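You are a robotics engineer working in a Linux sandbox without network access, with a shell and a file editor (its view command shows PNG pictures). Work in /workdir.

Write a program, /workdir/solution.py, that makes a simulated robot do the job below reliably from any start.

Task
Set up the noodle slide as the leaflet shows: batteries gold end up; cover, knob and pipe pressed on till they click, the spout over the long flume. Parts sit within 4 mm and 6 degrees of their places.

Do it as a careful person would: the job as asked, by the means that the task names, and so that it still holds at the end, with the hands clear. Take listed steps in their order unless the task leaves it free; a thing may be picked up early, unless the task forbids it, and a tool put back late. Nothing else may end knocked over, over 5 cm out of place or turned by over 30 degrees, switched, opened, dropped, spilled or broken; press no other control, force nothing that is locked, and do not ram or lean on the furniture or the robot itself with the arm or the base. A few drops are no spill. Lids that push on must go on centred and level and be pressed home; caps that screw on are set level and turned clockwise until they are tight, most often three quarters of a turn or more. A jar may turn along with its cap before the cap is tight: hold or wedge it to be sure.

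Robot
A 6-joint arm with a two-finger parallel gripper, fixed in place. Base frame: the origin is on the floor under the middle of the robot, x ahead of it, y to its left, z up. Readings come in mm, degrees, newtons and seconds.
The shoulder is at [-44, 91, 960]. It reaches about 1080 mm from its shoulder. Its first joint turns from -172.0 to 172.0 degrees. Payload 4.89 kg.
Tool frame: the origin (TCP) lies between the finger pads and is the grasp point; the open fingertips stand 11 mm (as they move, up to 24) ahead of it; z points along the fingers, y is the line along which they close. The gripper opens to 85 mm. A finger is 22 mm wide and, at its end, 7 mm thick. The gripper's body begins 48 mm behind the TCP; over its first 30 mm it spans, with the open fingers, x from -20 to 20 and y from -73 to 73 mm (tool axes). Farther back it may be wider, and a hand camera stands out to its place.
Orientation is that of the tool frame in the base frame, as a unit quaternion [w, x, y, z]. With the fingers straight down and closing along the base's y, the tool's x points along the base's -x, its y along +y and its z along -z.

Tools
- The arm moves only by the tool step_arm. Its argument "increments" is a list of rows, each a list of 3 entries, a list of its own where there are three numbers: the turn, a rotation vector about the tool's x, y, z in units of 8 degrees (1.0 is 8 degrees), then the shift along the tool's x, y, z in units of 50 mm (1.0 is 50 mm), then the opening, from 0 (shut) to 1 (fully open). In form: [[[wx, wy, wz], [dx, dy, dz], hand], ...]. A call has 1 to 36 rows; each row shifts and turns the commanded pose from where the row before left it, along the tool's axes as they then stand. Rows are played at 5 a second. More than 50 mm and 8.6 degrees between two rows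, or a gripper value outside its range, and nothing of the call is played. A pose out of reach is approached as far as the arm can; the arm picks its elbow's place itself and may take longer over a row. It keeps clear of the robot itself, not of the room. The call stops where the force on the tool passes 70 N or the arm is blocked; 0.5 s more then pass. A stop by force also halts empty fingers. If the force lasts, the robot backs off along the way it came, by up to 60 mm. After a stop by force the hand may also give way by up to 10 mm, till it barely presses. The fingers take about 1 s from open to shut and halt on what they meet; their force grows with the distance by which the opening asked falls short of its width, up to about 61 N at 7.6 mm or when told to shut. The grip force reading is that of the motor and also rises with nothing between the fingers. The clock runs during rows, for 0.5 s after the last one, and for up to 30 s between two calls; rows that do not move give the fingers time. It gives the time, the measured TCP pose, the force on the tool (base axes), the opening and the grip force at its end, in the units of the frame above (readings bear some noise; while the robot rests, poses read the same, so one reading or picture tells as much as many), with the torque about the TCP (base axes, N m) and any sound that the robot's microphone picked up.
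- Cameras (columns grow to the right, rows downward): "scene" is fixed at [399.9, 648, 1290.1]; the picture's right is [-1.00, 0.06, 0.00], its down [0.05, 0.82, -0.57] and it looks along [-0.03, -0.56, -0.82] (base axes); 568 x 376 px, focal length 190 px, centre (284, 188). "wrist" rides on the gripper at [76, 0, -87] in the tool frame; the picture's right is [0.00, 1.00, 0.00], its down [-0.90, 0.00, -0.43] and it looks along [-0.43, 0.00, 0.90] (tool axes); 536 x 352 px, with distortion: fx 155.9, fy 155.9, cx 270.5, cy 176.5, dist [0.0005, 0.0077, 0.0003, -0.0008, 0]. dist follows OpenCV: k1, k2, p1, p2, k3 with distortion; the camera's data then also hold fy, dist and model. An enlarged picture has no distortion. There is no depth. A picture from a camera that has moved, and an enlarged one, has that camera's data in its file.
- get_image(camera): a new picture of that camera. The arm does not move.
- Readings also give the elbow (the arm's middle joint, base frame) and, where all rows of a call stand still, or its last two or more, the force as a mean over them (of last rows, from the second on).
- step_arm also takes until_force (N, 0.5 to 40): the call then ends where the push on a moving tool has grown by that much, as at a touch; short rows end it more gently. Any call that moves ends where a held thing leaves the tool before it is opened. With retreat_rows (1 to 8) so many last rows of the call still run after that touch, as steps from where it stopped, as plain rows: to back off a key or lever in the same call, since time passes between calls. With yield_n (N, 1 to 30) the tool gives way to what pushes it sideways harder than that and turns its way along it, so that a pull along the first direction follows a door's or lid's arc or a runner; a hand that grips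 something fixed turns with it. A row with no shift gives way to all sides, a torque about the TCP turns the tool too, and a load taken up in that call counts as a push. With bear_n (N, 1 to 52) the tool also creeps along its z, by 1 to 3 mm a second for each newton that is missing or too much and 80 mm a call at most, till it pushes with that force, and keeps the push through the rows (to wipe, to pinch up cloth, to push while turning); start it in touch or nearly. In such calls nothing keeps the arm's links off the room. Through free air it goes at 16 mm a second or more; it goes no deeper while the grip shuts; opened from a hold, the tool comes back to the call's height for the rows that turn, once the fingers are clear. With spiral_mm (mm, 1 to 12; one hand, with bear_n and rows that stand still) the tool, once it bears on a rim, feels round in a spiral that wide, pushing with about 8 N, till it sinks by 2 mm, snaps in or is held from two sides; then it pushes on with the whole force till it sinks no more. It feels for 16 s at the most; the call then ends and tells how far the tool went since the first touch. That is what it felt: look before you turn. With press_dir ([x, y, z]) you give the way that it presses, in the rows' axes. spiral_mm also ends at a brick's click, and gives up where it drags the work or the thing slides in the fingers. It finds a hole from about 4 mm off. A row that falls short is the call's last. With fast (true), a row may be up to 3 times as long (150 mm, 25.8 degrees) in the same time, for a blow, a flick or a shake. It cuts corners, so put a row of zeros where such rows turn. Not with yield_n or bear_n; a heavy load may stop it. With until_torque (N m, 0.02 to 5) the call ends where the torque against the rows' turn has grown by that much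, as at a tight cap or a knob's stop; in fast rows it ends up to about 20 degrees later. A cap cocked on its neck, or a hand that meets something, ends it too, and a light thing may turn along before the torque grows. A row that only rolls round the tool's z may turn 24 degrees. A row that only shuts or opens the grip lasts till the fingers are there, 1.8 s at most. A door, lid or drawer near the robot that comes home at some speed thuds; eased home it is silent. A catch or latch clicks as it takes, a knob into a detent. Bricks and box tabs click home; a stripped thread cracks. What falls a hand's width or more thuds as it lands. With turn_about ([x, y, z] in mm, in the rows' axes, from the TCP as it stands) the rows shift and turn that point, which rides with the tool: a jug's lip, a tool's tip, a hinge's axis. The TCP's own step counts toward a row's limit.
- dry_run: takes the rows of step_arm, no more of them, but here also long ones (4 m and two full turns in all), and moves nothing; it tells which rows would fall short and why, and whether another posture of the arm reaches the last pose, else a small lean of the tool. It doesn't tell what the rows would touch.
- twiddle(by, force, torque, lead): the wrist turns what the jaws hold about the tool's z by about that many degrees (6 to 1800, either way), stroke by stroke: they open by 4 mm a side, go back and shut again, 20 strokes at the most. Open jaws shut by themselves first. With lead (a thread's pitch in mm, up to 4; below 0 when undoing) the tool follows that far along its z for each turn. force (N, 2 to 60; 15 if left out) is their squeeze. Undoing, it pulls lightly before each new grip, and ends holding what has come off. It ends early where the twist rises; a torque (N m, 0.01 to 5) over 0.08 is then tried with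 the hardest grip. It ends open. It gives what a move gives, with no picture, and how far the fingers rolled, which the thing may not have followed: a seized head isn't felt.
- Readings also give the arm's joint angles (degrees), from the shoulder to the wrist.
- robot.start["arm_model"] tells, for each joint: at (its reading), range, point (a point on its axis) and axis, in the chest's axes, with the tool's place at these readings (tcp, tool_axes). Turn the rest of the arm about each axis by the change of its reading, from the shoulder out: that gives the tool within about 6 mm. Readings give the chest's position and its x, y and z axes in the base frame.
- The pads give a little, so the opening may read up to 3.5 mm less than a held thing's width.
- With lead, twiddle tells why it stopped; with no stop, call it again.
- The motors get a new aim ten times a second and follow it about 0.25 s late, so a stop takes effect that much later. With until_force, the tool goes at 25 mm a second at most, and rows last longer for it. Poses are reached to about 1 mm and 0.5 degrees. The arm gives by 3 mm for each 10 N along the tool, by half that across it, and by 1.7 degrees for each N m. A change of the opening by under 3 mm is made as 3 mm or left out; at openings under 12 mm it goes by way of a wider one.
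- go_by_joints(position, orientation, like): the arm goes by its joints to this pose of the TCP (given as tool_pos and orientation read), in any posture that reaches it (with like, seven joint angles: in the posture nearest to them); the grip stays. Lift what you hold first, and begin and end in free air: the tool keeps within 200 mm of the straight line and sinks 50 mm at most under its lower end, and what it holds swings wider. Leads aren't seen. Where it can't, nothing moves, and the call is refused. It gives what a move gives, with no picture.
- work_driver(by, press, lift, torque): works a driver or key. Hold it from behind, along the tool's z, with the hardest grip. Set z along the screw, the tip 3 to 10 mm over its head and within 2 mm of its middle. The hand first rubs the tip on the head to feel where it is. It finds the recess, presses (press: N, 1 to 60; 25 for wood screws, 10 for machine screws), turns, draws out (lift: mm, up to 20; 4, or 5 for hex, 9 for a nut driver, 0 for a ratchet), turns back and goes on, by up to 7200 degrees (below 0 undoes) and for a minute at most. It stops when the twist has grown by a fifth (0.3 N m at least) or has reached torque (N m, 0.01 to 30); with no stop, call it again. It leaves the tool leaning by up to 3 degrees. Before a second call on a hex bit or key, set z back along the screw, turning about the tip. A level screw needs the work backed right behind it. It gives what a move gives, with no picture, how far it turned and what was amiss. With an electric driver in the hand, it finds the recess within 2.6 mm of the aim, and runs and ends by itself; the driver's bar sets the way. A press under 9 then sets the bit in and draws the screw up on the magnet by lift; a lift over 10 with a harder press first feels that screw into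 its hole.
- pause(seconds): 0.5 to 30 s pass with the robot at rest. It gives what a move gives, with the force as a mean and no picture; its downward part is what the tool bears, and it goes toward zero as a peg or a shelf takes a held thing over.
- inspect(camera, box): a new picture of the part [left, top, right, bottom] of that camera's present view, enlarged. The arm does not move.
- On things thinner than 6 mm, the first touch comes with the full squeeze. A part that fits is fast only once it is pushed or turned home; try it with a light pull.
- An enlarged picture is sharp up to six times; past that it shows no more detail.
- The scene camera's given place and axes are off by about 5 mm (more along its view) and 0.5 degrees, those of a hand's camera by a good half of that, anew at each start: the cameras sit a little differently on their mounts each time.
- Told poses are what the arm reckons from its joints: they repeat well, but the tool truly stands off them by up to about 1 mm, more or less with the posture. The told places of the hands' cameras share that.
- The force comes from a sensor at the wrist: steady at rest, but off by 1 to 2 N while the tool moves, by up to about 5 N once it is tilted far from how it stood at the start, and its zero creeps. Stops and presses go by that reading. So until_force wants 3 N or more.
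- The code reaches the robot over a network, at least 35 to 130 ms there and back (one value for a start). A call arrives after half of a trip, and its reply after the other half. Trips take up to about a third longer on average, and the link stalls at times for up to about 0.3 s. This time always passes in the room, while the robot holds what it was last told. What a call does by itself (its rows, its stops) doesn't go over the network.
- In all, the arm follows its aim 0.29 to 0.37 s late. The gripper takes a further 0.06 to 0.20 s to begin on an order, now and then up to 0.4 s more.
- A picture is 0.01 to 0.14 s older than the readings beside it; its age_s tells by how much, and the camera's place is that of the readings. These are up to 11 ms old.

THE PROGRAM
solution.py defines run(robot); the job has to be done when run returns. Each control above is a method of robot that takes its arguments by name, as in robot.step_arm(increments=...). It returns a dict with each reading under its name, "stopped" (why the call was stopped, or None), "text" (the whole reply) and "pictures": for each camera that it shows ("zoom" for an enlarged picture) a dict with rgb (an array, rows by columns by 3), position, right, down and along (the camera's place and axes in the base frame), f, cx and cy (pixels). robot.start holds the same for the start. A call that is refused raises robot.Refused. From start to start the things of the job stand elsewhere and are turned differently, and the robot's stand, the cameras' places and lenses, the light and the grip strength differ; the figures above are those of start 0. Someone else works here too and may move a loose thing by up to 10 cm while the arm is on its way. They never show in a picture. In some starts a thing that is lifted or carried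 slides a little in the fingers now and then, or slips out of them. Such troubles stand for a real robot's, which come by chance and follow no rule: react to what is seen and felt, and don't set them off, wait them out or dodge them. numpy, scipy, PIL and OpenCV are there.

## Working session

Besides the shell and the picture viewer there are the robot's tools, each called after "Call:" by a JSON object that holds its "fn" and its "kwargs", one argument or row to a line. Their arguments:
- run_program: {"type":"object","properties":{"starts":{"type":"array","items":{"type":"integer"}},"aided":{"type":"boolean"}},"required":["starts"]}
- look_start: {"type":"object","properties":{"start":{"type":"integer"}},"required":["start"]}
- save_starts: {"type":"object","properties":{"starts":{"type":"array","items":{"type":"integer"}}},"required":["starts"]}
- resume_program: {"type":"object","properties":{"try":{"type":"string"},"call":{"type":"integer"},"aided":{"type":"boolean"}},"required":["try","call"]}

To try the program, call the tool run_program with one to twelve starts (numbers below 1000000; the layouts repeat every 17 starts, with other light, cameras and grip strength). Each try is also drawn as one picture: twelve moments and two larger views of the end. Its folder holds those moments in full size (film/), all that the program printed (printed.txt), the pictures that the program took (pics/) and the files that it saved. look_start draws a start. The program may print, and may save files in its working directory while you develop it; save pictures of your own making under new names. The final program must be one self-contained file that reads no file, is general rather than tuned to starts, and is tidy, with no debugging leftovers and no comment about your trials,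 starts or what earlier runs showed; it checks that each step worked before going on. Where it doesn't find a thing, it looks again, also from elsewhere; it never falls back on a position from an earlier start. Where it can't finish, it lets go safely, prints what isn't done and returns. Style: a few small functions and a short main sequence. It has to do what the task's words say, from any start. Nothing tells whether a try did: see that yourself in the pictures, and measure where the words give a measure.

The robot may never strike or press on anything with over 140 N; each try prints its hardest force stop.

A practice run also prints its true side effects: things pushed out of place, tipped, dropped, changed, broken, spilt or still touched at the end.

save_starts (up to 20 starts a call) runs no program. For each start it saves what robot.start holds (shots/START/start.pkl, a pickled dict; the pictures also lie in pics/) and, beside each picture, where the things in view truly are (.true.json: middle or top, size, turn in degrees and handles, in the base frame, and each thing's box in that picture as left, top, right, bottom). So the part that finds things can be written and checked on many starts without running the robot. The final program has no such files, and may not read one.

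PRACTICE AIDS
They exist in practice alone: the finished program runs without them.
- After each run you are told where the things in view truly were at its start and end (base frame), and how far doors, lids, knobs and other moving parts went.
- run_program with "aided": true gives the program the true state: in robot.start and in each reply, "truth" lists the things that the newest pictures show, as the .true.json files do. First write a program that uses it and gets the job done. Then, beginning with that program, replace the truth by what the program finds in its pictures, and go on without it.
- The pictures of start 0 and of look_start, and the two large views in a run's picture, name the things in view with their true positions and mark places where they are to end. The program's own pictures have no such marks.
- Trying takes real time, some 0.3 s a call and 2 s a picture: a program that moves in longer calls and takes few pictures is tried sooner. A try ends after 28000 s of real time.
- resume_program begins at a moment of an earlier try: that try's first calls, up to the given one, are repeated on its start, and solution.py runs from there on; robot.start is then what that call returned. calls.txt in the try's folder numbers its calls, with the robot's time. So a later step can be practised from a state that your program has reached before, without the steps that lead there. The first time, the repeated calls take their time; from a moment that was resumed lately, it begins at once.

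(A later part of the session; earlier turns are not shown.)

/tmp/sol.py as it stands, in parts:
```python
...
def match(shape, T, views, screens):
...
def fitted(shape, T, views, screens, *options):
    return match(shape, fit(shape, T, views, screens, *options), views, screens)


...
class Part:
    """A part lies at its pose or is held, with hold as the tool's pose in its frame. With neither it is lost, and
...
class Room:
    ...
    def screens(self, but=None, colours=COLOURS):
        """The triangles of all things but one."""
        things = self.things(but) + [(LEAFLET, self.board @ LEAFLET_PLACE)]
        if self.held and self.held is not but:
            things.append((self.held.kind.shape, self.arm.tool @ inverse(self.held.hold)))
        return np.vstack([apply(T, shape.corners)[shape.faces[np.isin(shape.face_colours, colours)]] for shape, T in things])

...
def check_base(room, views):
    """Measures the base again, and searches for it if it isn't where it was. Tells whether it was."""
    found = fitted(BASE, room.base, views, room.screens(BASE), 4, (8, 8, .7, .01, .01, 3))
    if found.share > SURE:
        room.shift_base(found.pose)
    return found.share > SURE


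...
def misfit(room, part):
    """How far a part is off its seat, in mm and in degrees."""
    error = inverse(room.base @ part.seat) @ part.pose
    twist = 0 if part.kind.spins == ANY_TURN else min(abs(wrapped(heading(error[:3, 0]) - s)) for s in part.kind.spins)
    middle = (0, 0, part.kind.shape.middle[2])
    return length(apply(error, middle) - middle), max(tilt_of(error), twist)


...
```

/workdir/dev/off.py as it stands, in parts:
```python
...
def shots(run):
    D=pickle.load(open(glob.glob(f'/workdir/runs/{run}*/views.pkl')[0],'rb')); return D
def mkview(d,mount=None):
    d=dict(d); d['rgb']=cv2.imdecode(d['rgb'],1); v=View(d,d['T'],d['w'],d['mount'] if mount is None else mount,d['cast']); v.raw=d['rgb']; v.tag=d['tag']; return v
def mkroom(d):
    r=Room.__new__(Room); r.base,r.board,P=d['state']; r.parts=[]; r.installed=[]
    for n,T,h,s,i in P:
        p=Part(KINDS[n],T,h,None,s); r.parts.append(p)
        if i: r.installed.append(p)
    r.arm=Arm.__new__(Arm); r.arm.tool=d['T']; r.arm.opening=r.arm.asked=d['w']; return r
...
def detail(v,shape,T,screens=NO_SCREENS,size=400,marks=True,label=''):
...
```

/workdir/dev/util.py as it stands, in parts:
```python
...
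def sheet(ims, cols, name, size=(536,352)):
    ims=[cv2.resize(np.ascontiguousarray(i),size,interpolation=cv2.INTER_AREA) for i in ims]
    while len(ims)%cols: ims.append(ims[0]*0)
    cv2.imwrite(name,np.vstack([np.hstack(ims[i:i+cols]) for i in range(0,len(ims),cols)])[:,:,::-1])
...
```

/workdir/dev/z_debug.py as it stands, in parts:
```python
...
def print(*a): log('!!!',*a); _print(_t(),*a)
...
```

```bash
cd /workdir; cat dev/off.py dev/rep.py; cat layouts.txt | cut -c1-420 | head -60; nproc; ls runs | tail -20
```

```text
import sys,pickle,time,glob; sys.path.insert(0,'/workdir/dev')
from util import sheet
src=''.join(open(f).read() for f in sorted(glob.glob('/workdir/dev/p[0-9]_*.py')))
open('/tmp/sol.py','w').write(src)
exec(compile(src,'/tmp/sol.py','exec'))
np.set_printoptions(suppress=True,linewidth=200)
STARTS=(0,1,2,5,6,7,8,9,10,13,14,15)
def load(i,mount=np.eye(4)):
    T,D=pickle.load(open(f'/workdir/runs/008_start{i}/data.pkl','rb'))
    V=[]; cast=colour_cast(D[0]['rgb'])
    for d in D:
        v=View(d,d['T'],d['w'],mount,cast); v.tag=d['tag']; v.raw=d['rgb']; V.append(v)
    return T,V
def draw(v,items,screens=NO_SCREENS,flip=True):
    im=(v.raw if hasattr(v,'raw') else v.rgb.clip(0,255).astype(np.uint8)).copy()
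    for s,T in items:
        for p in v.project(apply(T,outline(s,T,v,screens,900).points))[0]: im[int(round(p[1])),int(round(p[0]))]=(255,0,255)
    return im[::-1,::-1] if flip else im
NAMES={'basin':'noodle basin','strainer':'noodle strainer','pipe':'spout pipe','battery':'pump battery','cup':'dipping cup','knob':'flow knob','cover':'battery cover'}
def layout(i):
    import re
    txt=open('/workdir/layouts.txt').read().split('== ')[i%17+1].split('\n')[1:]; out=[]
    for l in txt:
        m=re.match(r'\s+([a-z ]+) (\[.*?\]) (\[.*?\]) (\S+) (\S+) ',l)
        if m: out.append(dict(name=m[1],centre=eval(m[2]),yaw=float(m[4]),tilt=float(m[5])))
    return out
def terr(kind,T,TT):
    c=apply(T,kind.shape.middle); t=min([t for t in TT if t['name']==NAMES.get(kind.name,kind.name)],key=lambda t:length(c-t['centre']))
    return length(c-t['centre']),tilt_of(T)-t['tilt'],t
def shots(run):
    D=pickle.load(open(glob.glob(f'/workdir/runs/{run}*/views.pkl')[0],'rb')); return D
def mkview(d,mount=None):
    d=dict(d); d['rgb']=cv2.imdecode(d['rgb'],1); v=View(d,d['T'],d['w'],d['mount'] if mount is None else mount,d['cast']); v.raw=d['rgb']; v.tag=d['tag']; return v
def mkroom(d):
    r=Room.__new__(Room); r.base,r.board,P=d['state']; r.parts=[]; r.installed=[]
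    for n,T,h,s,i in P:
        p=Part(KINDS[n],T,h,None,s); r.parts.append(p)
        if i: r.installed.append(p)
    r.arm=Arm.__new__(Arm); r.arm.tool=d['T']; r.arm.opening=r.arm.asked=d['w']; return r
def show(D,idx,state=None,cols=3,size=(536,352),out='/workdir/v.png'):
    ims=[]
    for i in idx:
        r=mkroom(D[min(i+1,len(D)-1) if state is None else state]); it=[x for x in r.things()]
        if r.held and D[i]['tag'] and D[i]['tag'].startswith(('meas','deli')): it.append((r.held.kind.shape,D[i]['T']@inverse(r.held.hold)))
        v=mkview(D[i]); sc=np.vstack([NO_SCREENS]+[apply(T,s.corners)[s.faces] for s,T in it])
        im=np.ascontiguousarray(draw(v,it,sc)); cv2.putText(im,f"{i} {D[i]['tag']}",(3,14),0,.5,(255,0,0),1); ims.append(im)
    sheet(ims,cols,out,size)
def truthpose(kind,t,roll=0):
    off={'short flume':13.4,'long flume':12.5,'pipe':17.75}.get(kind.name,0)
    h={'battery':25,'pipe':75}.get(kind.name,kind.shape.middle[2])
    R=spin(t['yaw']); return shifted(R,np.array(t['centre'])-apply(R,(off,0,h)))
def crop(v,im,p,half,size=400):
    c=v.project(p)[0]; h=half*v.scale(p); k=size/(2*h)
    M=np.array([[-k,0,size/2+k*c[0]],[0,-k,size/2+k*c[1]]])
    return cv2.warpAffine(im,M,(size,size),flags=cv2.INTER_CUBIC),M
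def detail(v,shape,T,screens=NO_SCREENS,size=400,marks=True,label=''):
    im,M=crop(v,v.raw,apply(T,shape.middle),shape.radius*1.25,size)
    L=outline(shape,T,v,screens)
    if len(L.points) and marks:
        gap,w,_,g=edge_terms(shape,T,v,L,1); ok=w*ramp(abs(gap),.5+1.2*g,.3+.5*g)
        for p,o in zip(v.project(apply(T,L.points))[0],ok):
            q=M@np.r_[p,1]; cv2.circle(im,(int(round(q[0])),int(round(q[1]))),1,(255,0,255) if o<.33 else (255,160,0) if o<.66 else (0,255,255),-1)
    cv2.putText(im,label,(3,14),0,.5,(255,0,0),1)
    return im
def closeups(s):
    D=shots(f'012_start{s}'); TT=layout(s); out=[]
    for i in range(17,62,3):
        k=KINDS[D[i]['tag'][6:]]; V=[mkview(d) for d in D[i:i+3]]
        ts=[t for t in TT if t['name']==NAMES.get(k.name,k.name)]
        t=min(ts,key=lambda t:sum(length(v.project(np.array(t['centre']))[0]-v.size/2) for v in V))
        out.append((k,t,V))
    return mkroom(D[20]),out
import sys,glob,re
# anomalies of a batch of runs
for d in sorted(glob.glob(f'/workdir/runs/{sys.argv[1]}*'),key=lambda d:int(d.split('start')[-1].split('_')[0])):
    L=open(d+'/log.txt').read().split('\n'); s=int(d.split('start')[-1].split('_')[0]); print('==',d.split('/')[-1],'layout',s%17,'picks',sum(' pick ' in l for l in L),'spirals',sum('sank' in l for l in L),open(d+'/printed.txt').read().split('\n')[-2][:40])
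    for l in L:
        m=re.search(r'share (\d\.\d+)',l); w=l.split()
        bad='!!!' in l and 'set up' not in l or 'False' in l or 'TEXT' in l or 'None' in l or 'Error' in l or 'File' in l or (m and float(m[1])<.5) or ('heard' in l and 'snap' not in l) or ('stop ' in l and 'sank' not in l)
        if bad: print('  ',l[:int(sys.argv[2]) if len(sys.argv)>2 else 130])
== 0 [320.0, 498.8, 1092.9] scene [ 399.9  648.  1290.1] [-0.0317 -0.5642 -0.825 ] 190.3 (376, 568, 3) wrist f 155.9 (352, 536, 3) [-0.1, -0.0, 959.9] [60.0, 0.0, 0.0]
    battery cover [526.0, 193.0, 755.0] [66.0, 36.0, 26.0] 9.0 0 [742.0, 768.0] 
    dipping cup [704.0, 38.0, 765.0] [56.0, 56.0, 46.0] -173.0 0 [742.0, 788.0] 
    dipping cup [805.0, 62.0, 765.0] [56.0, 56.0, 46.0] -90.0 0 [742.0, 788.0] 
    flow knob [530.0, 85.0, 751.0] [26.0, 26.0, 18.0] 157.0 0 [742.0, 760.0] 
    long flume [639.0, 755.0, 766.0] [241.0, 38.0, 59.0] 49.0 7 [722.0, 809.0] 
    noodle basin [831.0, -65.0, 766.0] [120.0, 120.0, 48.0] 158.0 0 [742.0, 790.0] 
    noodle slide base [685.0, 300.0, 776.0] [340.0, 220.0, 68.0] -90.0 0 [742.0, 810.0] 
    noodle strainer [640.0, -68.0, 760.0] [122.0, 122.0, 36.0] -90.0 0 [742.0, 778.0] 
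    pump battery [523.0, 303.0, 767.0] [26.0, 26.0, 50.0] 169.0 0 [742.0, 792.0] 
    pump battery [560.0, 15.0, 767.0] [26.0, 26.0, 50.0] -90.0 0 [742.0, 792.0] 
    short flume [672.0, 618.0, 770.0] [200.0, 38.0, 57.0] -180.0 0 [742.0, 799.0] 
    short pillar [529.0, 415.0, 771.0] [24.0, 24.0, 59.0] -179.0 0 [742.0, 801.0] 
    short pillar [708.0, 520.0, 771.0] [24.0, 24.0, 59.0] 0.0 0 [742.0, 801.0] 
    spout pipe [611.0, 516.0, 755.0] [71.0, 36.0, 150.0] 92.0 93 [730.0, 780.0] 
    tall pillar [751.0, 522.0, 800.0] [24.0, 24.0, 116.0] -90.0 0 [742.0, 858.0] 
    tall pillar [813.0, 522.0, 800.0] [24.0, 24.0, 116.0] -90.0 0 [742.0, 858.0] 
== 1 [372.7, 444.9, 1007.0] scene [ 399.8  648.9 1449.6] [-0.0625 -0.3146 -0.9472] 279.1 (376, 568, 3) wrist f 155.9 (352, 536, 3) [0.0, -0.0, 959.9] [60.0, 0.0, 0.0]
    battery cover [585.0, 40.0, 755.0] [66.0, 36.0, 26.0] 164.0 0 [742.0, 768.0] 
    dipping cup [665.0, 62.0, 765.0] [56.0, 56.0, 46.0] -90.0 0 [742.0, 788.0] 
    dipping cup [755.0, 62.0, 765.0] [56.0, 56.0, 46.0] -90.0 0 [742.0, 788.0] 
    flow knob [454.0, -84.0, 743.0] [26.0, 26.0, 18.0] -78.0 84 [725.0, 761.0] 
    long flume [740.0, 714.0, 772.0] [241.0, 38.0, 59.0] -23.0 0 [742.0, 801.0] 
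    noodle basin [760.0, -74.0, 766.0] [120.0, 120.0, 48.0] -91.0 0 [742.0, 790.0] 
    noodle slide base [635.0, 300.0, 776.0] [340.0, 220.0, 68.0] -90.0 0 [742.0, 810.0] 
    noodle strainer [590.0, -68.0, 760.0] [122.0, 122.0, 36.0] -90.0 0 [742.0, 778.0] 
    pump battery [481.0, -17.0, 767.0] [26.0, 26.0, 50.0] 57.0 0 [742.0, 792.0] 
    pump battery [503.0, 87.0, 767.0] [26.0, 26.0, 50.0] 160.0 0 [742.0, 792.0] 
    short flume [622.0, 618.0, 770.0] [200.0, 38.0, 57.0] -180.0 0 [742.0, 799.0] 
    short pillar [476.0, 458.0, 771.0] [24.0, 24.0, 59.0] -162.0 0 [742.0, 801.0] 
    short pillar [577.0, 522.0, 771.0] [24.0, 24.0, 59.0] -90.0 0 [742.0, 801.0] 
    spout pipe [518.0, 528.0, 750.0] [71.0, 36.0, 150.0] -82.0 93 [719.0, 782.0] 
    tall pillar [701.0, 522.0, 800.0] [24.0, 24.0, 116.0] -90.0 0 [742.0, 858.0] 
    tall pillar [763.0, 522.0, 800.0] [24.0, 24.0, 116.0] -90.0 0 [742.0, 858.0] 
== 2 [453.1, 250.6, 1079.4] scene [ 401.5  648.2 1290.3] [ 0.4032 -0.5088 -0.7606] 230.8 (376, 568, 3) wrist f 155.9 (352, 536, 3) [-0.1, -0.0, 959.9] [60.0, 0.0, 0.0]
    battery cover [583.0, -40.0, 755.0] [66.0, 36.0, 26.0] -90.0 0 [742.0, 768.0] 
    dipping cup [656.0, -34.0, 765.0] [56.0, 56.0, 46.0] 56.0 0 [742.0, 788.0] 
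    dipping cup [841.0, -91.0, 753.0] [56.0, 56.0, 46.0] 113.0 0 [730.0, 776.0] 
    flow knob [496.0, 128.0, 751.0] [26.0, 26.0, 18.0] -173.0 0 [742.0, 760.0] 
    long flume [633.0, 595.0, 772.0] [241.0, 38.0, 59.0] 180.0 0 [742.0, 801.0] 
    noodle basin [727.0, -165.0, 766.0] [120.0, 120.0, 48.0] -90.0 0 [742.0, 790.0] 
    noodle slide base [635.0, 200.0, 776.0] [340.0, 220.0, 68.0] -90.0 0 [742.0, 810.0] 
    noodle strainer [506.0, -172.0, 760.0] [122.0, 122.0, 36.0] -40.0 0 [742.0, 778.0] 
    pump battery [474.0, 80.0, 767.0] [26.0, 26.0, 50.0] 99.0 0 [742.0, 792.0] 
    pump battery [499.0, -56.0, 767.0] [26.0, 26.0, 50.0] 152.0 0 [742.0, 792.0] 
    short flume [622.0, 518.0, 770.0] [200.0, 38.0, 57.0] 180.0 0 [742.0, 799.0] 
    short pillar [602.0, 421.0, 771.0] [24.0, 24.0, 59.0] 94.0 0 [742.0, 801.0] 
    short pillar [639.0, 422.0, 771.0] [24.0, 24.0, 59.0] -90.0 0 [742.0, 801.0] 
    spout pipe [491.0, 339.0, 750.0] [71.0, 36.0, 150.0] -53.0 95 [718.0, 782.0] 
    tall pillar [701.0, 422.0, 800.0] [24.0, 24.0, 116.0] -90.0 0 [742.0, 858.0] 
    tall pillar [763.0, 422.0, 800.0] [24.0, 24.0, 116.0] -90.0 0 [742.0, 858.0] 
== 3 [433.7, 258.7, 1079.3] scene [  51.6  499.2 1449.9] [ 0.4641 -0.2426 -0.8519] 258.0 (376, 568, 3) wrist f 155.9 (352, 536, 3) [-0.1, 0.0, 960.1] [60.0, 0.0, 0.0]
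    battery cover [480.0, -44.0, 755.0] [66.0, 36.0, 26.0] -90.0 0 [742.0, 768.0] 
    dipping cup [562.0, -41.0, 765.0] [56.0, 56.0, 46.0] -90.0 0 [742.0, 788.0] 
    dipping cup [634.0, -24.0, 765.0] [56.0, 56.0, 46.0] -97.0 0 [742.0, 788.0] 
    flow knob [377.0, -134.0, 751.0] [26.0, 26.0, 18.0] -152.0 0 [742.0, 760.0] 
    long flume [476.0, 633.0, 769.0] [241.0, 38.0, 59.0] -23.0 7 [726.0, 812.0] 
    noodle basin [686.0, -160.0, 766.0] [120.0, 120.0, 48.0] -163.0 0 [742.0, 790.0] 
    noodle slide base [531.0, 197.0, 776.0] [340.0, 220.0, 68.0] -90.0 0 [742.0, 810.0] 
    noodle strainer [488.0, -171.0, 760.0] [122.0, 122.0, 36.0] -90.0 0 [742.0, 778.0] 
2
012_start22
012_start23
012_start24
012_start25
012_start26
012_start27
012_start31
013_start28
014_start34
014_start35
014_start36
014_start37
014_start39
014_start40
014_start41
014_start42
014_start43
014_start44
014_start47
014_start48
```

```bash
cd /workdir; python3 - <<'E'
import re
txt=open('layouts.txt').read().split('== ')[1:]
for i,t in enumerate(txt):
    out=[]
    for l in t.split('\n')[1:]:
        m=re.match(r'\s+([a-z ]+) (\[.*?\]) (\[.*?\]) (\S+) (\S+) ',l)
        if m:
            c=eval(m[2]); r=((c[0]-60)**2+c[1]**2)**.5
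            if r>800 or r<400 or float(m[5])>1 or 'base' in m[1]: out.append(f"{m[1].split()[-1][:6]}({c[0]:.0f},{c[1]:.0f},{c[2]:.0f}) r{r:.0f} y{float(m[4]):.0f} t{m[5]}")
    print(i,'; '.join(out))
E
```

```text
0 flume(639,755,766) r951 y49 t7; base(685,300,776) r693 y-90 t0; flume(672,618,770) r870 y-180 t0; pillar(708,520,771) r831 y0 t0; pipe(611,516,755) r755 y92 t93; pillar(751,522,800) r866 y-90 t0; pillar(813,522,800) r916 y-90 t0
1 knob(454,-84,743) r403 y-78 t84; flume(740,714,772) r986 y-23 t0; base(635,300,776) r649 y-90 t0; flume(622,618,770) r835 y-180 t0; pipe(518,528,750) r699 y-82 t93; pillar(701,522,800) r827 y-90 t0; pillar(763,522,800) r876 y-90 t0
2 flume(633,595,772) r826 y180 t0; base(635,200,776) r609 y-90 t0; pipe(491,339,750) r548 y-53 t95; pillar(763,422,800) r820 y-90 t0
3 knob(377,-134,751) r344 y-152 t0; flume(476,633,769) r757 y-23 t7; base(531,197,776) r511 y-90 t0; batter(383,32,767) r325 y62 t0; batter(407,-29,767) r348 y-90 t0; pillar(392,115,771) r351 y34 t0; pipe(362,195,751) r359 y155 t90
4 flume(542,726,772) r871 y166 t0; base(585,300,776) r605 y-90 t0; flume(655,597,770) r843 y12 t0; pipe(418,337,751) r492 y-2 t92; pillar(713,522,800) r836 y-90 t0
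5 cover(458,137,752) r421 y39 t17; knob(456,-87,743) r405 y-83 t84; flume(610,701,769) r891 y-154 t7; base(635,250,776) r627 y-90 t0; pipe(452,435,749) r586 y148 t86; pillar(763,472,800) r847 y-90 t0
6 base(585,100,776) r534 y-90 t0; pipe(444,394,755) r550 y-25 t95
7 knob(374,173,751) r359 y52 t0; flume(527,716,772) r855 y3 t0; base(531,318,776) r568 y-90 t0; batter(382,4,767) r322 y-52 t0; batter(396,118,767) r356 y-1 t0; flume(596,609,770) r811 y-172 t0; pipe(366,503,752) r589 y112 t90; pillar(657,541,800) r806 y-90 t0
8 cover(401,187,749) r389 y-89 t22; knob(453,-50,751) r396 y-90 t0; flume(540,717,772) r863 y-168 t0; base(585,300,776) r605 y-90 t0; batter(441,96,767) r393 y-104 t0; flume(572,618,770) r803 y-180 t0; pillar(713,522,800) r836 y-90 t0
9 flume(633,645,772) r863 y-180 t0; base(635,250,776) r627 y-90 t0; pipe(477,483,736) r638 y-26 t96; pillar(763,472,800) r847 y-90 t0
10 knob(403,-150,751) r374 y-90 t0; flume(570,662,766) r836 y41 t7; base(535,200,776) r515 y-90 t0; batter(387,29,767) r328 y104 t0; batter(433,-17,767) r373 y-8 t0; pipe(351,295,760) r414 y-2 t92
11 cover(454,-27,755) r395 y-159 t0; knob(424,-144,751) r391 y-145 t0; flume(585,632,772) r822 y-164 t0; base(585,200,776) r562 y-90 t0; batter(428,150,767) r397 y-87 t0; batter(435,-90,767) r386 y-112 t0; pillar(702,551,771) r846 y-88 t0
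12 knob(379,-177,751) r365 y-5 t0; base(530,151,776) r494 y-90 t0; batter(405,-74,767) r353 y-90 t0; batter(406,-134,767) r371 y-90 t0; pipe(446,338,755) r513 y-95 t93
13 flume(667,604,766) r856 y52 t7; base(691,165,776) r652 y-85 t0; flume(778,433,770) r838 y-178 t0; pipe(541,442,752) r653 y75 t90; pillar(811,369,800) r837 y-90 t0
14 cover(413,86,753) r363 y-41 t17; cup(769,-54,759) r711 y-174 t22; base(585,200,776) r562 y-90 t0; pipe(429,420,736) r559 y48 t96
15 cover(405,145,750) r374 y-89 t26; base(585,150,776) r546 y-90 t0; batter(435,2,767) r375 y76 t0; batter(443,-58,767) r387 y-28 t0; pipe(404,298,750) r455 y141 t86
16 flume(654,700,769) r918 y-25 t7; base(631,256,776) r626 y-90 t0; flume(650,575,770) r824 y170 t0; pillar(757,479,800) r846 y-90 t0
```

```bash
cd /workdir; python3 dev/rep.py 014 200 | grep -v review | grep -v "best_match (basin" | grep -v "isnt to be found" | cut -c1-220 | head -90
```

```text
== 014_start34 layout 0 picks 17 spirals 2 cpu 412, 219 pictures
    906 c374 locate (long flume, share 0.30, [471.6, 138.9]) [8s v123]
   1334 c551 !!! basin: the basin isnt where it was
== 014_start35 layout 1 picks 12 spirals 1 cpu 331, 176 pictures
    953 c393 !!! long flume: no room to grip the long flume
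    973 c399 !!! long flume: no room to grip the long flume
    995 c405 !!! long flume: no room to grip the long flume
   1014 c411 !!! long flume: no room to grip the long flume
   1033 c417 !!! long flume: no room to grip the long flume
   1051 c423 !!! long flume: no room to grip the long flume
   1070 c429 !!! long flume: no room to grip the long flume
   1088 c435 !!! long flume: no room to grip the long flume
   1108 c441 !!! long flume: no room to grip the long flume
   1128 c447 !!! long flume: no room to grip the long flume
   1147 c453 !!! long flume: no room to grip the long flume
   1165 c460 !!! long flume: no room to grip the long flume
   1184 c466 !!! long flume: no room to grip the long flume
   1203 c472 !!! long flume: no room to grip the long flume
   1224 c478 !!! long flume: no room to grip the long flume
   1244 c484 !!! long flume: no room to grip the long flume
   1244 c484 !!! Stopped, as the long flume couldnt be put in its place. Not done: long flume, pipe, cup, cup.
== 014_start36 layout 2 picks 16 spirals 3 cpu 303, 213 pictures
   1296 c545 !!! basin: the basin isnt where it was
== 014_start37 layout 3 picks 16 spirals 1 cpu 386, 261 pictures
   1226 c527 !!! basin: the basin isnt where it was
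   1413 c611 !!! basin: the basin isnt where it was
   1444 c623 !!! basin: the basin isnt where it was
== 014_start39 layout 5 picks 18 spirals 1 cpu 395, 223 pictures
    406 c158 locate (knob, share 0.46, [146.7, 88.6]) [4s v53]
   1326 c536 pick (cup, share 0.49, lean 0 slant 0 roll -4 w 54.9) [3s v171]
   1381 c563 !!! basin: the basin isnt where it was
== 014_start40 layout 6 picks 18 spirals 1 cpu 336, 232 pictures
    148 c50    stop stopped in row 13: the held thing left the tool; the commanded pose is now the measured one 
    148 c50 !!! battery: the arm stopped in row 13: the held thing left the tool; the commanded pose is now the measured one
    239 c90 locate (battery, share 0.44, [204.5, 0.7]) [4s v34]
    411 c167 !!! knob: the knob has moved
    961 c408    heard thud F [-0.4, 0.2, 0.0]
    961 c408    stop stopped in row 7: the held thing left the tool; the commanded pose is now the measured one 
    961 c408 !!! long flume: the arm stopped in row 7: the held thing left the tool; the commanded pose is now the measured one
   1060 c449 locate (pipe, share 0.16, [310.7, 94.3]) [4s v150]
   1384 c592 !!! basin: the basin isnt where it was
== 014_start41 layout 7 picks 16 spirals 3 cpu 326, 213 pictures
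   1297 c539 !!! basin: the basin isnt where it was
== 014_start42 layout 8 picks 17 spirals 3 cpu 306, 221 pictures
   1120 c487    stop stopped in row 5: the held thing left the tool; the commanded pose is now the measured one 
   1120 c487 !!! cup: the arm stopped in row 5: the held thing left the tool; the commanded pose is now the measured one
   1298 c560 !!! basin: the basin isnt where it was
== 014_start43 layout 9 picks 20 spirals 2 cpu 362, 268 pictures
    582 c256    stop stopped in row 5: the held thing left the tool; the commanded pose is now the measured one 
    582 c256 !!! short pillar: the arm stopped in row 5: the held thing left the tool; the commanded pose is now the measured one
    935 c403 !!! long flume: the long flume has moved
    948 c409 locate (long flume, share 0.00, [365.7, 96.1]) [6s v134]
    948 c409 !!! long flume: no room to grip the long flume
   1138 c479    stop stopped in row 26: the held thing left the tool; the commanded pose is now the measured one 
   1138 c479 !!! long flume: the arm stopped in row 26: the held thing left the tool; the commanded pose is now the measured one
   1536 c651 !!! basin: the basin isnt where it was
   1624 c689 !!! basin: the basin isnt where it was
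== 014_start44 layout 10 picks 9 spirals 0 cpu 150, 81 pictures
    257 c95 !!! cover: the cover has moved
    267 c101 !!! cover: the cover isnt where it was
    622 c239 !!! Stopped, as the cover couldnt be put in its place. Not done: cover, knob, basin, strainer, short pillar, short pillar, tall pillar, tall pillar, short flume, long flume, pipe, cup, cup.
== 014_start47 layout 13 picks 1 spirals 0 cpu 109, 61 pictures
    144 c49    stop stopped in row 5: the held thing left the tool; the commanded pose is now the measured one 
    144 c49 !!! battery: the arm stopped in row 5: the held thing left the tool; the commanded pose is now the measured one
    145 c50    heard thud F [0.5, 0.1, 0.3]
== 014_start48 layout 14 picks 16 spirals 2 cpu 288, 213 pictures
   1223 c532 !!! basin: the basin isnt where it was
```

```bash
cd /workdir; for s in 40 42 43 47; do echo == $s; grep -n -B2 -A7 "left the tool; the commanded pose is now the measured one $" runs/014_start$s/log.txt | cut -c1-190; done; grep -n "" runs/014_start47/calls.txt | sed -n 44,53p | cut -c1-260
```

```text
== 40
18- 122 c43 locate (battery, share 0.82, [454.9, 0.0]) [3s v18]
19- 142 c49 pick (battery, share 0.88, lean 0 slant 0 roll 2 w 25.5) [3s v21]
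20: 148 c50    stop stopped in row 13: the held thing left the tool; the commanded pose is now the measured one 
21- 148 c50 !!! battery: the arm stopped in row 13: the held thing left the tool; the commanded pose is now the measured one
22- 163 c59 best_match (battery, (0.85, [517.1, 35.7, 783.2], yaw 105.6 tilt 0.7)) [3s v25]
23- 178 c65 best_match (battery, (0.8, [437.1, 138.0, 767.3], yaw -147.9 tilt 0.0)) [4s v28]
24- 178 c65 locate (battery, share 0.80, [207.7, 0.0]) [4s v25]
25- 198 c71 pick (battery, share 0.85, lean 0 slant 0 roll -1 w 25.5) [3s v28]
26- 204 c73 measure_hold (True_, share 0.91, [-0.4, 0.8, 0.8], [0.1, 0.2, 0.0]) [0s v29]
27- 204 c74 check_base (True_, share 0.97, ([584.8, 99.0, 743.7], yaw -90.0 tilt 0.0)) [0s v31]
--
125- 959 c407 pick (long flume, share 0.91, lean 0 slant 0 roll 31 w 38.1) [0s v137]
126- 961 c408    heard thud F [-0.4, 0.2, 0.0]
127: 961 c408    stop stopped in row 7: the held thing left the tool; the commanded pose is now the measured one 
128- 961 c408 !!! long flume: the arm stopped in row 7: the held thing left the tool; the commanded pose is now the measured one
129- 978 c417 best_match (long flume, (0.76, [594.5, 492.7, 773.0], yaw -4.9 tilt 0.0)) [7s v141]
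130- 997 c423 best_match (long flume, (0.74, [594.7, 492.5, 773.0], yaw -4.9 tilt 0.0)) [7s v144]
131- 997 c423 locate (long flume, share 0.72, [412.4, 85.1]) [8s v141]
132-1017 c429 pick (long flume, share 0.92, lean 0 slant 0 roll 37 w 38.1) [0s v144]
133-1024 c432 measure_hold (True_, share 0.98, [0.2, 0.2, 0.8], [0.1, -0.3, 0.0]) [0s v145]
134-1024 c433 check_base (True_, share 0.89, ([585.0, 99.1, 743.0], yaw -89.9 tilt 0.0)) [0s v147]
== 42
143-1093 c480 locate (cup, share 0.75, [205.0, 0.0]) [3s v150]
144-1114 c486 pick (cup, share 0.50, lean 0 slant 0 roll -4 w 55.6) [6s v153]
145:1120 c487    stop stopped in row 5: the held thing left the tool; the commanded pose is now the measured one 
146-1120 c487 !!! cup: the arm stopped in row 5: the held thing left the tool; the commanded pose is now the measured one
147-1135 c496 best_match (cup, (0.84, [489.1, 12.5, 767.9], yaw 134.2 tilt 83.9)) [3s v157]
148-1149 c502 best_match (cup, (0.79, [489.3, 13.2, 767.9], yaw 145.9 tilt 83.8)) [3s v160]
149-1149 c502 locate (cup, share 0.80, [229.3, 83.8]) [3s v157]
150-1174 c508 pick (cup, share 0.58, lean 56 slant 30 roll 12 w 55.6) [9s v160]
151-1186 c510 measure_hold (True_, share 0.87, [-3.5, 0.0, 0.3], [-0.0, -0.3, -0.0]) [0s v161]
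152-1186 c511 check_base (True_, share 0.89, ([584.9, 300.9, 742.1], yaw -89.8 tilt 0.0)) [0s v163]
== 43
74- 564 c250 best_match (short pillar, (0.95, [473.7, 223.9, 772.4], yaw -88.9 tilt 0.0)) [4s v81]
75- 564 c250 locate (short pillar, share 0.95, [183.4, 0.0]) [4s v78]
76: 582 c256    stop stopped in row 5: the held thing left the tool; the commanded pose is now the measured one 
77- 582 c256 !!! short pillar: the arm stopped in row 5: the held thing left the tool; the commanded pose is now the measured one
78- 598 c265 best_match (short pillar, (0.94, [473.4, 224.5, 772.4], yaw -87.3 tilt 0.0)) [3s v85]
79- 612 c271 best_match (short pillar, (0.9, [473.2, 224.6, 772.4], yaw -91.3 tilt 0.0)) [4s v88]
80- 612 c271 locate (short pillar, share 0.90, [184.0, 0.0]) [4s v85]
81- 631 c277 pick (short pillar, share 0.95, lean 0 slant 0 roll 3 w 23.7) [3s v88]
82- 636 c279 measure_hold (True_, share 0.89, [-0.4, -1.3, 0.5], [-0.1, 0.1, 0.0]) [0s v89]
83- 636 c280 check_base (True_, share 0.88, ([634.6, 251.4, 743.2], yaw -90.0 tilt 0.0)) [0s v91]
--
142-1111 c472 locate (long flume, share 0.78, [371.5, 178.7]) [6s v152]
143-1131 c478 pick (long flume, share 0.87, lean 0 slant 0 roll -56 w 37.6) [0s v155]
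144:1138 c479    stop stopped in row 26: the held thing left the tool; the commanded pose is now the measured one 
145-1138 c479 !!! long flume: the arm stopped in row 26: the held thing left the tool; the commanded pose is now the measured one
146-1156 c488 best_match (long flume, (0.78, [712.0, 600.8, 772.5], yaw -34.9 tilt 0.0)) [6s v159]
147-1174 c494 best_match (long flume, (0.77, [712.1, 600.5, 772.5], yaw -35.0 tilt 0.0)) [6s v162]
148-1174 c494 locate (long flume, share 0.75, [368.9, 55.0]) [7s v159]
149-1193 c500 pick (long flume, share 0.92, lean 0 slant 0 roll 69 w 37.6) [0s v162]
150-1199 c503 measure_hold (True_, share 0.97, [0.2, -0.1, 1.3], [-0.0, -0.2, 0.1]) [0s v163]
151-1199 c504 check_base (True_, share 0.89, ([635.4, 250.5, 742.7], yaw -90.3 tilt 0.0)) [0s v165]
== 47
18- 121 c42 locate (battery, share 0.82, [335.6, 0.0]) [3s v18]
19- 139 c48 pick (battery, share 0.92, lean 0 slant 0 roll 2 w 26.0) [4s v21]
20: 144 c49    stop stopped in row 5: the held thing left the tool; the commanded pose is now the measured one 
21- 144 c49 !!! battery: the arm stopped in row 5: the held thing left the tool; the commanded pose is now the measured one
22- 145 c50    heard thud F [0.5, 0.1, 0.3]
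23- 159 c58 best_match (battery) [5s v25]
24- 200 c78 best_match (battery) [7s v35]
25- 220 c84 best_match (battery) [4s v38]
26- 258 c104 best_match (battery) [4s v48]
27- 275 c110 best_match (battery) [3s v51]
44:44 131.6 s inspect
45:45 133.0 s step_arm
46:46 135.3 s step_arm
47:47 137.1 s step_arm
48:48 139.3 s step_arm
49:49 143.9 s step_arm
50:50 145.0 s step_arm
51:51 146.3 s step_arm
52:52 148.5 s step_arm
53:53 152.7 s step_arm
```

```bash
cd /workdir; sed -n 122,143p runs/014_start43/log.txt | cut -c1-170; cd dev; export OMP_NUM_THREADS=1; cat > t_rev.py <<'E'
from off import *
for s in (34,36,37,39,40,41,42,43,48):
    D=shots(f'014_start{s}'); idx=[i for i,d in enumerate(D) if d['tag']=='review '][:4]
    room=mkroom(D[idx[0]]); V=[mkview(D[i]) for i in idx]; check_base(room,V); out=[]
    for p in room.installed:
        m=match(p.kind.shape,p.pose,V,room.screens(p)); f=fitted(p.kind.shape,p.pose,V,room.screens(p),4,(5,5,5,4,4,4))
        q=Part(p.kind,f.pose,seat=p.seat)
        out.append('%s L%.1f %.2f>%.2f %.1f/%.1f'%(p.kind.name[:2]+p.kind.name[-2:],m.lines/p.kind.shape.radius,m.share,f.share,*misfit(room,q)))
    print(s,' | '.join(o for o in out if not o.startswith('bary')))
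E
python3 t_rev.py
```

```text
 935 c403 !!! long flume: the long flume has moved
 948 c409 best_match (long flume, (0.52, [577.5, 582.0, 767.3], yaw 173.9 tilt 84.0)) [6s v137]
 948 c409 locate (long flume, share 0.00, [365.7, 96.1]) [6s v134]
 948 c409 !!! long flume: no room to grip the long flume
 965 c415 best_match (long flume, (0.79, [593.9, 580.9, 772.5], yaw 179.9 tilt 0.0)) [9s v140]
 965 c415 locate (long flume, share 0.78, [359.3, 90.1]) [9s v137]
 986 c421 pick (long flume, share 0.93, lean 0 slant 0 roll 37 w 38.0) [0s v140]
 996 c424 measure_hold (True_, share 0.98, [-0.2, 0.1, 1.7], [0.0, -0.1, 0.1]) [0s v141]
1000 c426 lower (True_, 0, [0.8, 0.3, 1.8], lean 0) [0s v142]
1023 c436 best_match (long flume, (0.78, [727.6, 613.6, 772.5], yaw 12.0 tilt 0.0)) [7s v145]
1023 c436 locate (long flume, share 0.73, [372.5, 102.1]) [8s v142]
1043 c442 pick (long flume, share 0.85, lean 0 slant 0 roll 22 w 38.0) [0s v145]
1046 c444 measure_hold (True_, share 0.93, [-1.6, -1.0, 0.7], [-0.2, -0.1, -0.3]) [0s v146]
1050 c446 lower (True_, 0, [0.2, 0.4, 0.8], lean 1) [0s v147]
1065 c454 best_match (long flume, (0.78, [727.4, 607.3, 772.5], yaw -18.8 tilt 0.0)) [7s v150]
1065 c454 locate (long flume, share 0.75, [372.5, 71.2]) [7s v147]
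1084 c460 pick (long flume, share 0.92, lean 0 slant 0 roll 52 w 38.0) [0s v150]
1090 c462 measure_hold (True_, share 0.93, [0.3, 0.4, 1.5], [0.1, -0.2, 0.2]) [0s v151]
1094 c464 lower (True_, 0, [0.5, -1.1, 1.7], lean 0) [0s v152]
1111 c472 best_match (long flume, (0.8, [715.9, 622.1, 772.5], yaw 91.3 tilt 0.0)) [6s v155]
1111 c472 locate (long flume, share 0.78, [371.5, 178.7]) [6s v152]
1131 c478 pick (long flume, share 0.87, lean 0 slant 0 roll -56 w 37.6) [0s v155]
34 bain L2.5 0.17>0.23 7.1/3.2 | ster L11.3 0.83>0.85 1.2/0.1 | lome L9.0 0.64>0.73 1.0/0.6 | shme L8.0 0.70>0.71 1.3/0.2 | pipe L5.3 0.88>0.89 1.3/0.2 | taar L1.7 0.65>0.66 1.7/0.8 | taar L2.5 0.80>0.80 2.1/0.3 | shar L1.3 0.89>0.86 1.5/0.5 | shar L1.4 0.92>0.89 1.5/0.8 | cuup L7.5 0.78>0.79 1.4/0.4 | cuup L7.3 0.80>0.81 1.3/0.2 | knob L8.0 0.87>0.89 1.1/1.3 | coer L6.6 0.93>0.93 0.8/0.6
36 bain L1.9 0.03>0.22 6.2/3.1 | ster L11.2 0.88>0.86 0.9/0.1 | lome L8.8 0.68>0.77 1.1/0.6 | shme L7.8 0.72>0.73 1.5/0.4 | pipe L5.3 0.91>0.91 1.0/0.1 | taar L1.7 0.74>0.74 1.4/0.8 | taar L2.5 0.84>0.82 1.7/0.3 | shar L1.4 0.92>0.96 1.3/0.5 | shar L1.3 0.91>0.91 0.8/0.5 | cuup L7.4 0.77>0.79 1.1/0.6 | cuup L7.5 0.80>0.83 1.0/1.0 | knob L8.2 0.88>0.90 0.9/1.1 | coer L6.6 0.95>0.95 0.5/0.4
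37 bain L1.9 0.13>0.19 7.3/1.3 | ster L11.3 0.86>0.85 1.2/0.2 | lome L8.9 0.67>0.72 0.7/0.7 | shme L7.8 0.71>0.70 1.7/0.9 | pipe L5.4 0.87>0.89 1.0/0.8 | taar L1.7 0.73>0.74 0.9/0.4 | taar L2.4 0.80>0.83 2.5/0.4 | shar L1.3 0.92>0.87 1.2/0.7 | shar L1.2 0.89>0.89 1.2/1.0 | cuup L7.1 0.79>0.79 1.2/0.5 | cuup L7.5 0.75>0.76 1.4/1.2 | knob L8.4 0.87>0.89 1.0/1.7 | coer L6.5 0.93>0.93 0.3/0.5
39 bain L2.1 0.06>0.15 6.8/3.2 | ster L11.3 0.89>0.89 0.9/0.1 | lome L9.0 0.65>0.76 1.5/0.4 | shme L7.9 0.74>0.74 1.7/0.9 | pipe L5.4 0.92>0.93 1.1/0.4 | taar L1.7 0.81>0.78 2.1/0.4 | taar L2.4 0.86>0.86 1.0/1.2 | shar L1.4 0.90>0.91 1.3/1.8 | shar L1.4 0.97>0.93 1.4/0.6 | cuup L7.5 0.79>0.79 1.5/1.2 | cuup L7.4 0.80>0.82 1.5/1.1 | knob L8.1 0.90>0.92 0.9/1.2 | coer L6.5 0.97>0.98 0.7/0.5
40 bain L1.9 0.05>0.18 7.2/2.6 | ster L11.3 0.91>0.90 1.8/0.4 | lome L9.1 0.71>0.74 1.4/0.4 | shme L7.9 0.72>0.74 1.4/1.2 | pipe L5.3 0.92>0.93 1.3/0.4 | taar L1.7 0.82>0.81 0.9/0.1 | taar L2.4 0.88>0.89 2.4/0.6 | shar L1.3 0.94>0.95 1.6/0.5 | shar L1.2 0.91>0.90 2.1/1.1 | cuup L7.5 0.79>0.77 2.1/3.3 | cuup L7.3 0.79>0.82 1.7/0.8 | knob L8.4 0.91>0.92 1.0/1.0 | coer L6.6 0.96>0.97 0.7/0.4
41 bain L2.2 0.14>0.19 6.7/4.3 | ster L11.4 0.84>0.85 1.7/0.1 | lome L9.0 0.75>0.76 0.2/0.4 | shme L7.8 0.72>0.74 1.6/1.0 | pipe L5.3 0.93>0.94 1.4/0.2 | taar L1.7 0.79>0.80 1.1/0.4 | taar L2.5 0.85>0.87 1.0/0.5 | shar L1.4 0.96>0.95 1.7/0.6 | shar L1.4 0.95>0.93 1.3/2.5 | cuup L7.5 0.80>0.81 0.9/0.8 | cuup L7.6 0.79>0.79 1.3/1.0 | knob L8.0 0.90>0.92 1.0/1.3 | coer L6.6 0.95>0.96 0.8/1.0
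42 bain L2.0 0.15>0.20 7.3/3.8 | ster L11.3 0.89>0.88 1.2/0.0 | lome L8.9 0.71>0.76 0.3/0.3 | shme L7.9 0.75>0.76 1.1/0.7 | pipe L5.3 0.94>0.94 0.8/0.6 | taar L1.7 0.80>0.78 0.9/0.5 | taar L2.5 0.85>0.87 2.0/0.3 | shar L1.4 0.90>0.93 1.2/0.4 | shar L1.4 0.94>0.88 1.6/1.8 | cuup L6.9 0.79>0.82 0.9/1.4 | cuup L7.7 0.76>0.78 1.7/1.1 | knob L8.2 0.92>0.92 1.1/1.2 | coer L6.4 0.96>0.96 0.5/0.3
43 bain L1.9 0.07>0.26 7.4/2.0 | ster L11.3 0.87>0.86 0.9/0.1 | lome L8.9 0.68>0.75 0.6/0.4 | shme L8.0 0.72>0.75 1.2/0.9 | pipe L5.4 0.91>0.92 1.2/2.2 | taar L1.7 0.82>0.83 1.0/0.5 | taar L2.4 0.86>0.89 2.2/0.4 | shar L1.3 0.88>0.87 0.7/1.0 | shar L1.4 0.96>0.93 1.4/0.6 | cuup L7.5 0.80>0.81 2.2/1.2 | cuup L7.4 0.82>0.84 1.7/1.1 | knob L8.2 0.91>0.92 0.9/0.9 | coer L6.5 0.96>0.96 0.8/0.4
48 bain L2.4 0.04>0.16 6.7/4.1 | ster L11.3 0.86>0.86 1.0/0.3 | lome L8.7 0.71>0.72 0.3/0.3 | shme L7.8 0.73>0.73 1.5/1.0 | pipe L5.0 0.90>0.92 1.2/0.3 | taar L1.7 0.73>0.76 1.3/0.3 | taar L2.5 0.83>0.85 1.3/0.4 | shar L1.4 0.94>0.94 0.9/0.4 | shar L1.5 0.93>0.96 1.3/0.8 | cuup L7.8 0.75>0.76 0.8/1.0 | cuup L7.4 0.80>0.81 1.3/0.8 | knob L8.3 0.87>0.89 1.0/1.4 | coer L6.5 0.95>0.96 0.6/0.7
```

```bash
cd /workdir/dev; export OMP_NUM_THREADS=1; cat > t_rev2.py <<'E'
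from off import *
ims=[]
for s in (36,41):
    D=shots(f'014_start{s}'); idx=[i for i,d in enumerate(D) if d['tag']=='review '][:4]
    room=mkroom(D[idx[0]]); V=[mkview(D[i]) for i in idx]
    p=room.installed[0]
    for v in (V[0],V[2],V[3]): ims.append(detail(v,p.kind.shape,p.pose,room.screens(p),360))
sheet(ims,3,'/workdir/v.png',(360,360))
E
python3 t_rev2.py
```

```text
(no output)
```

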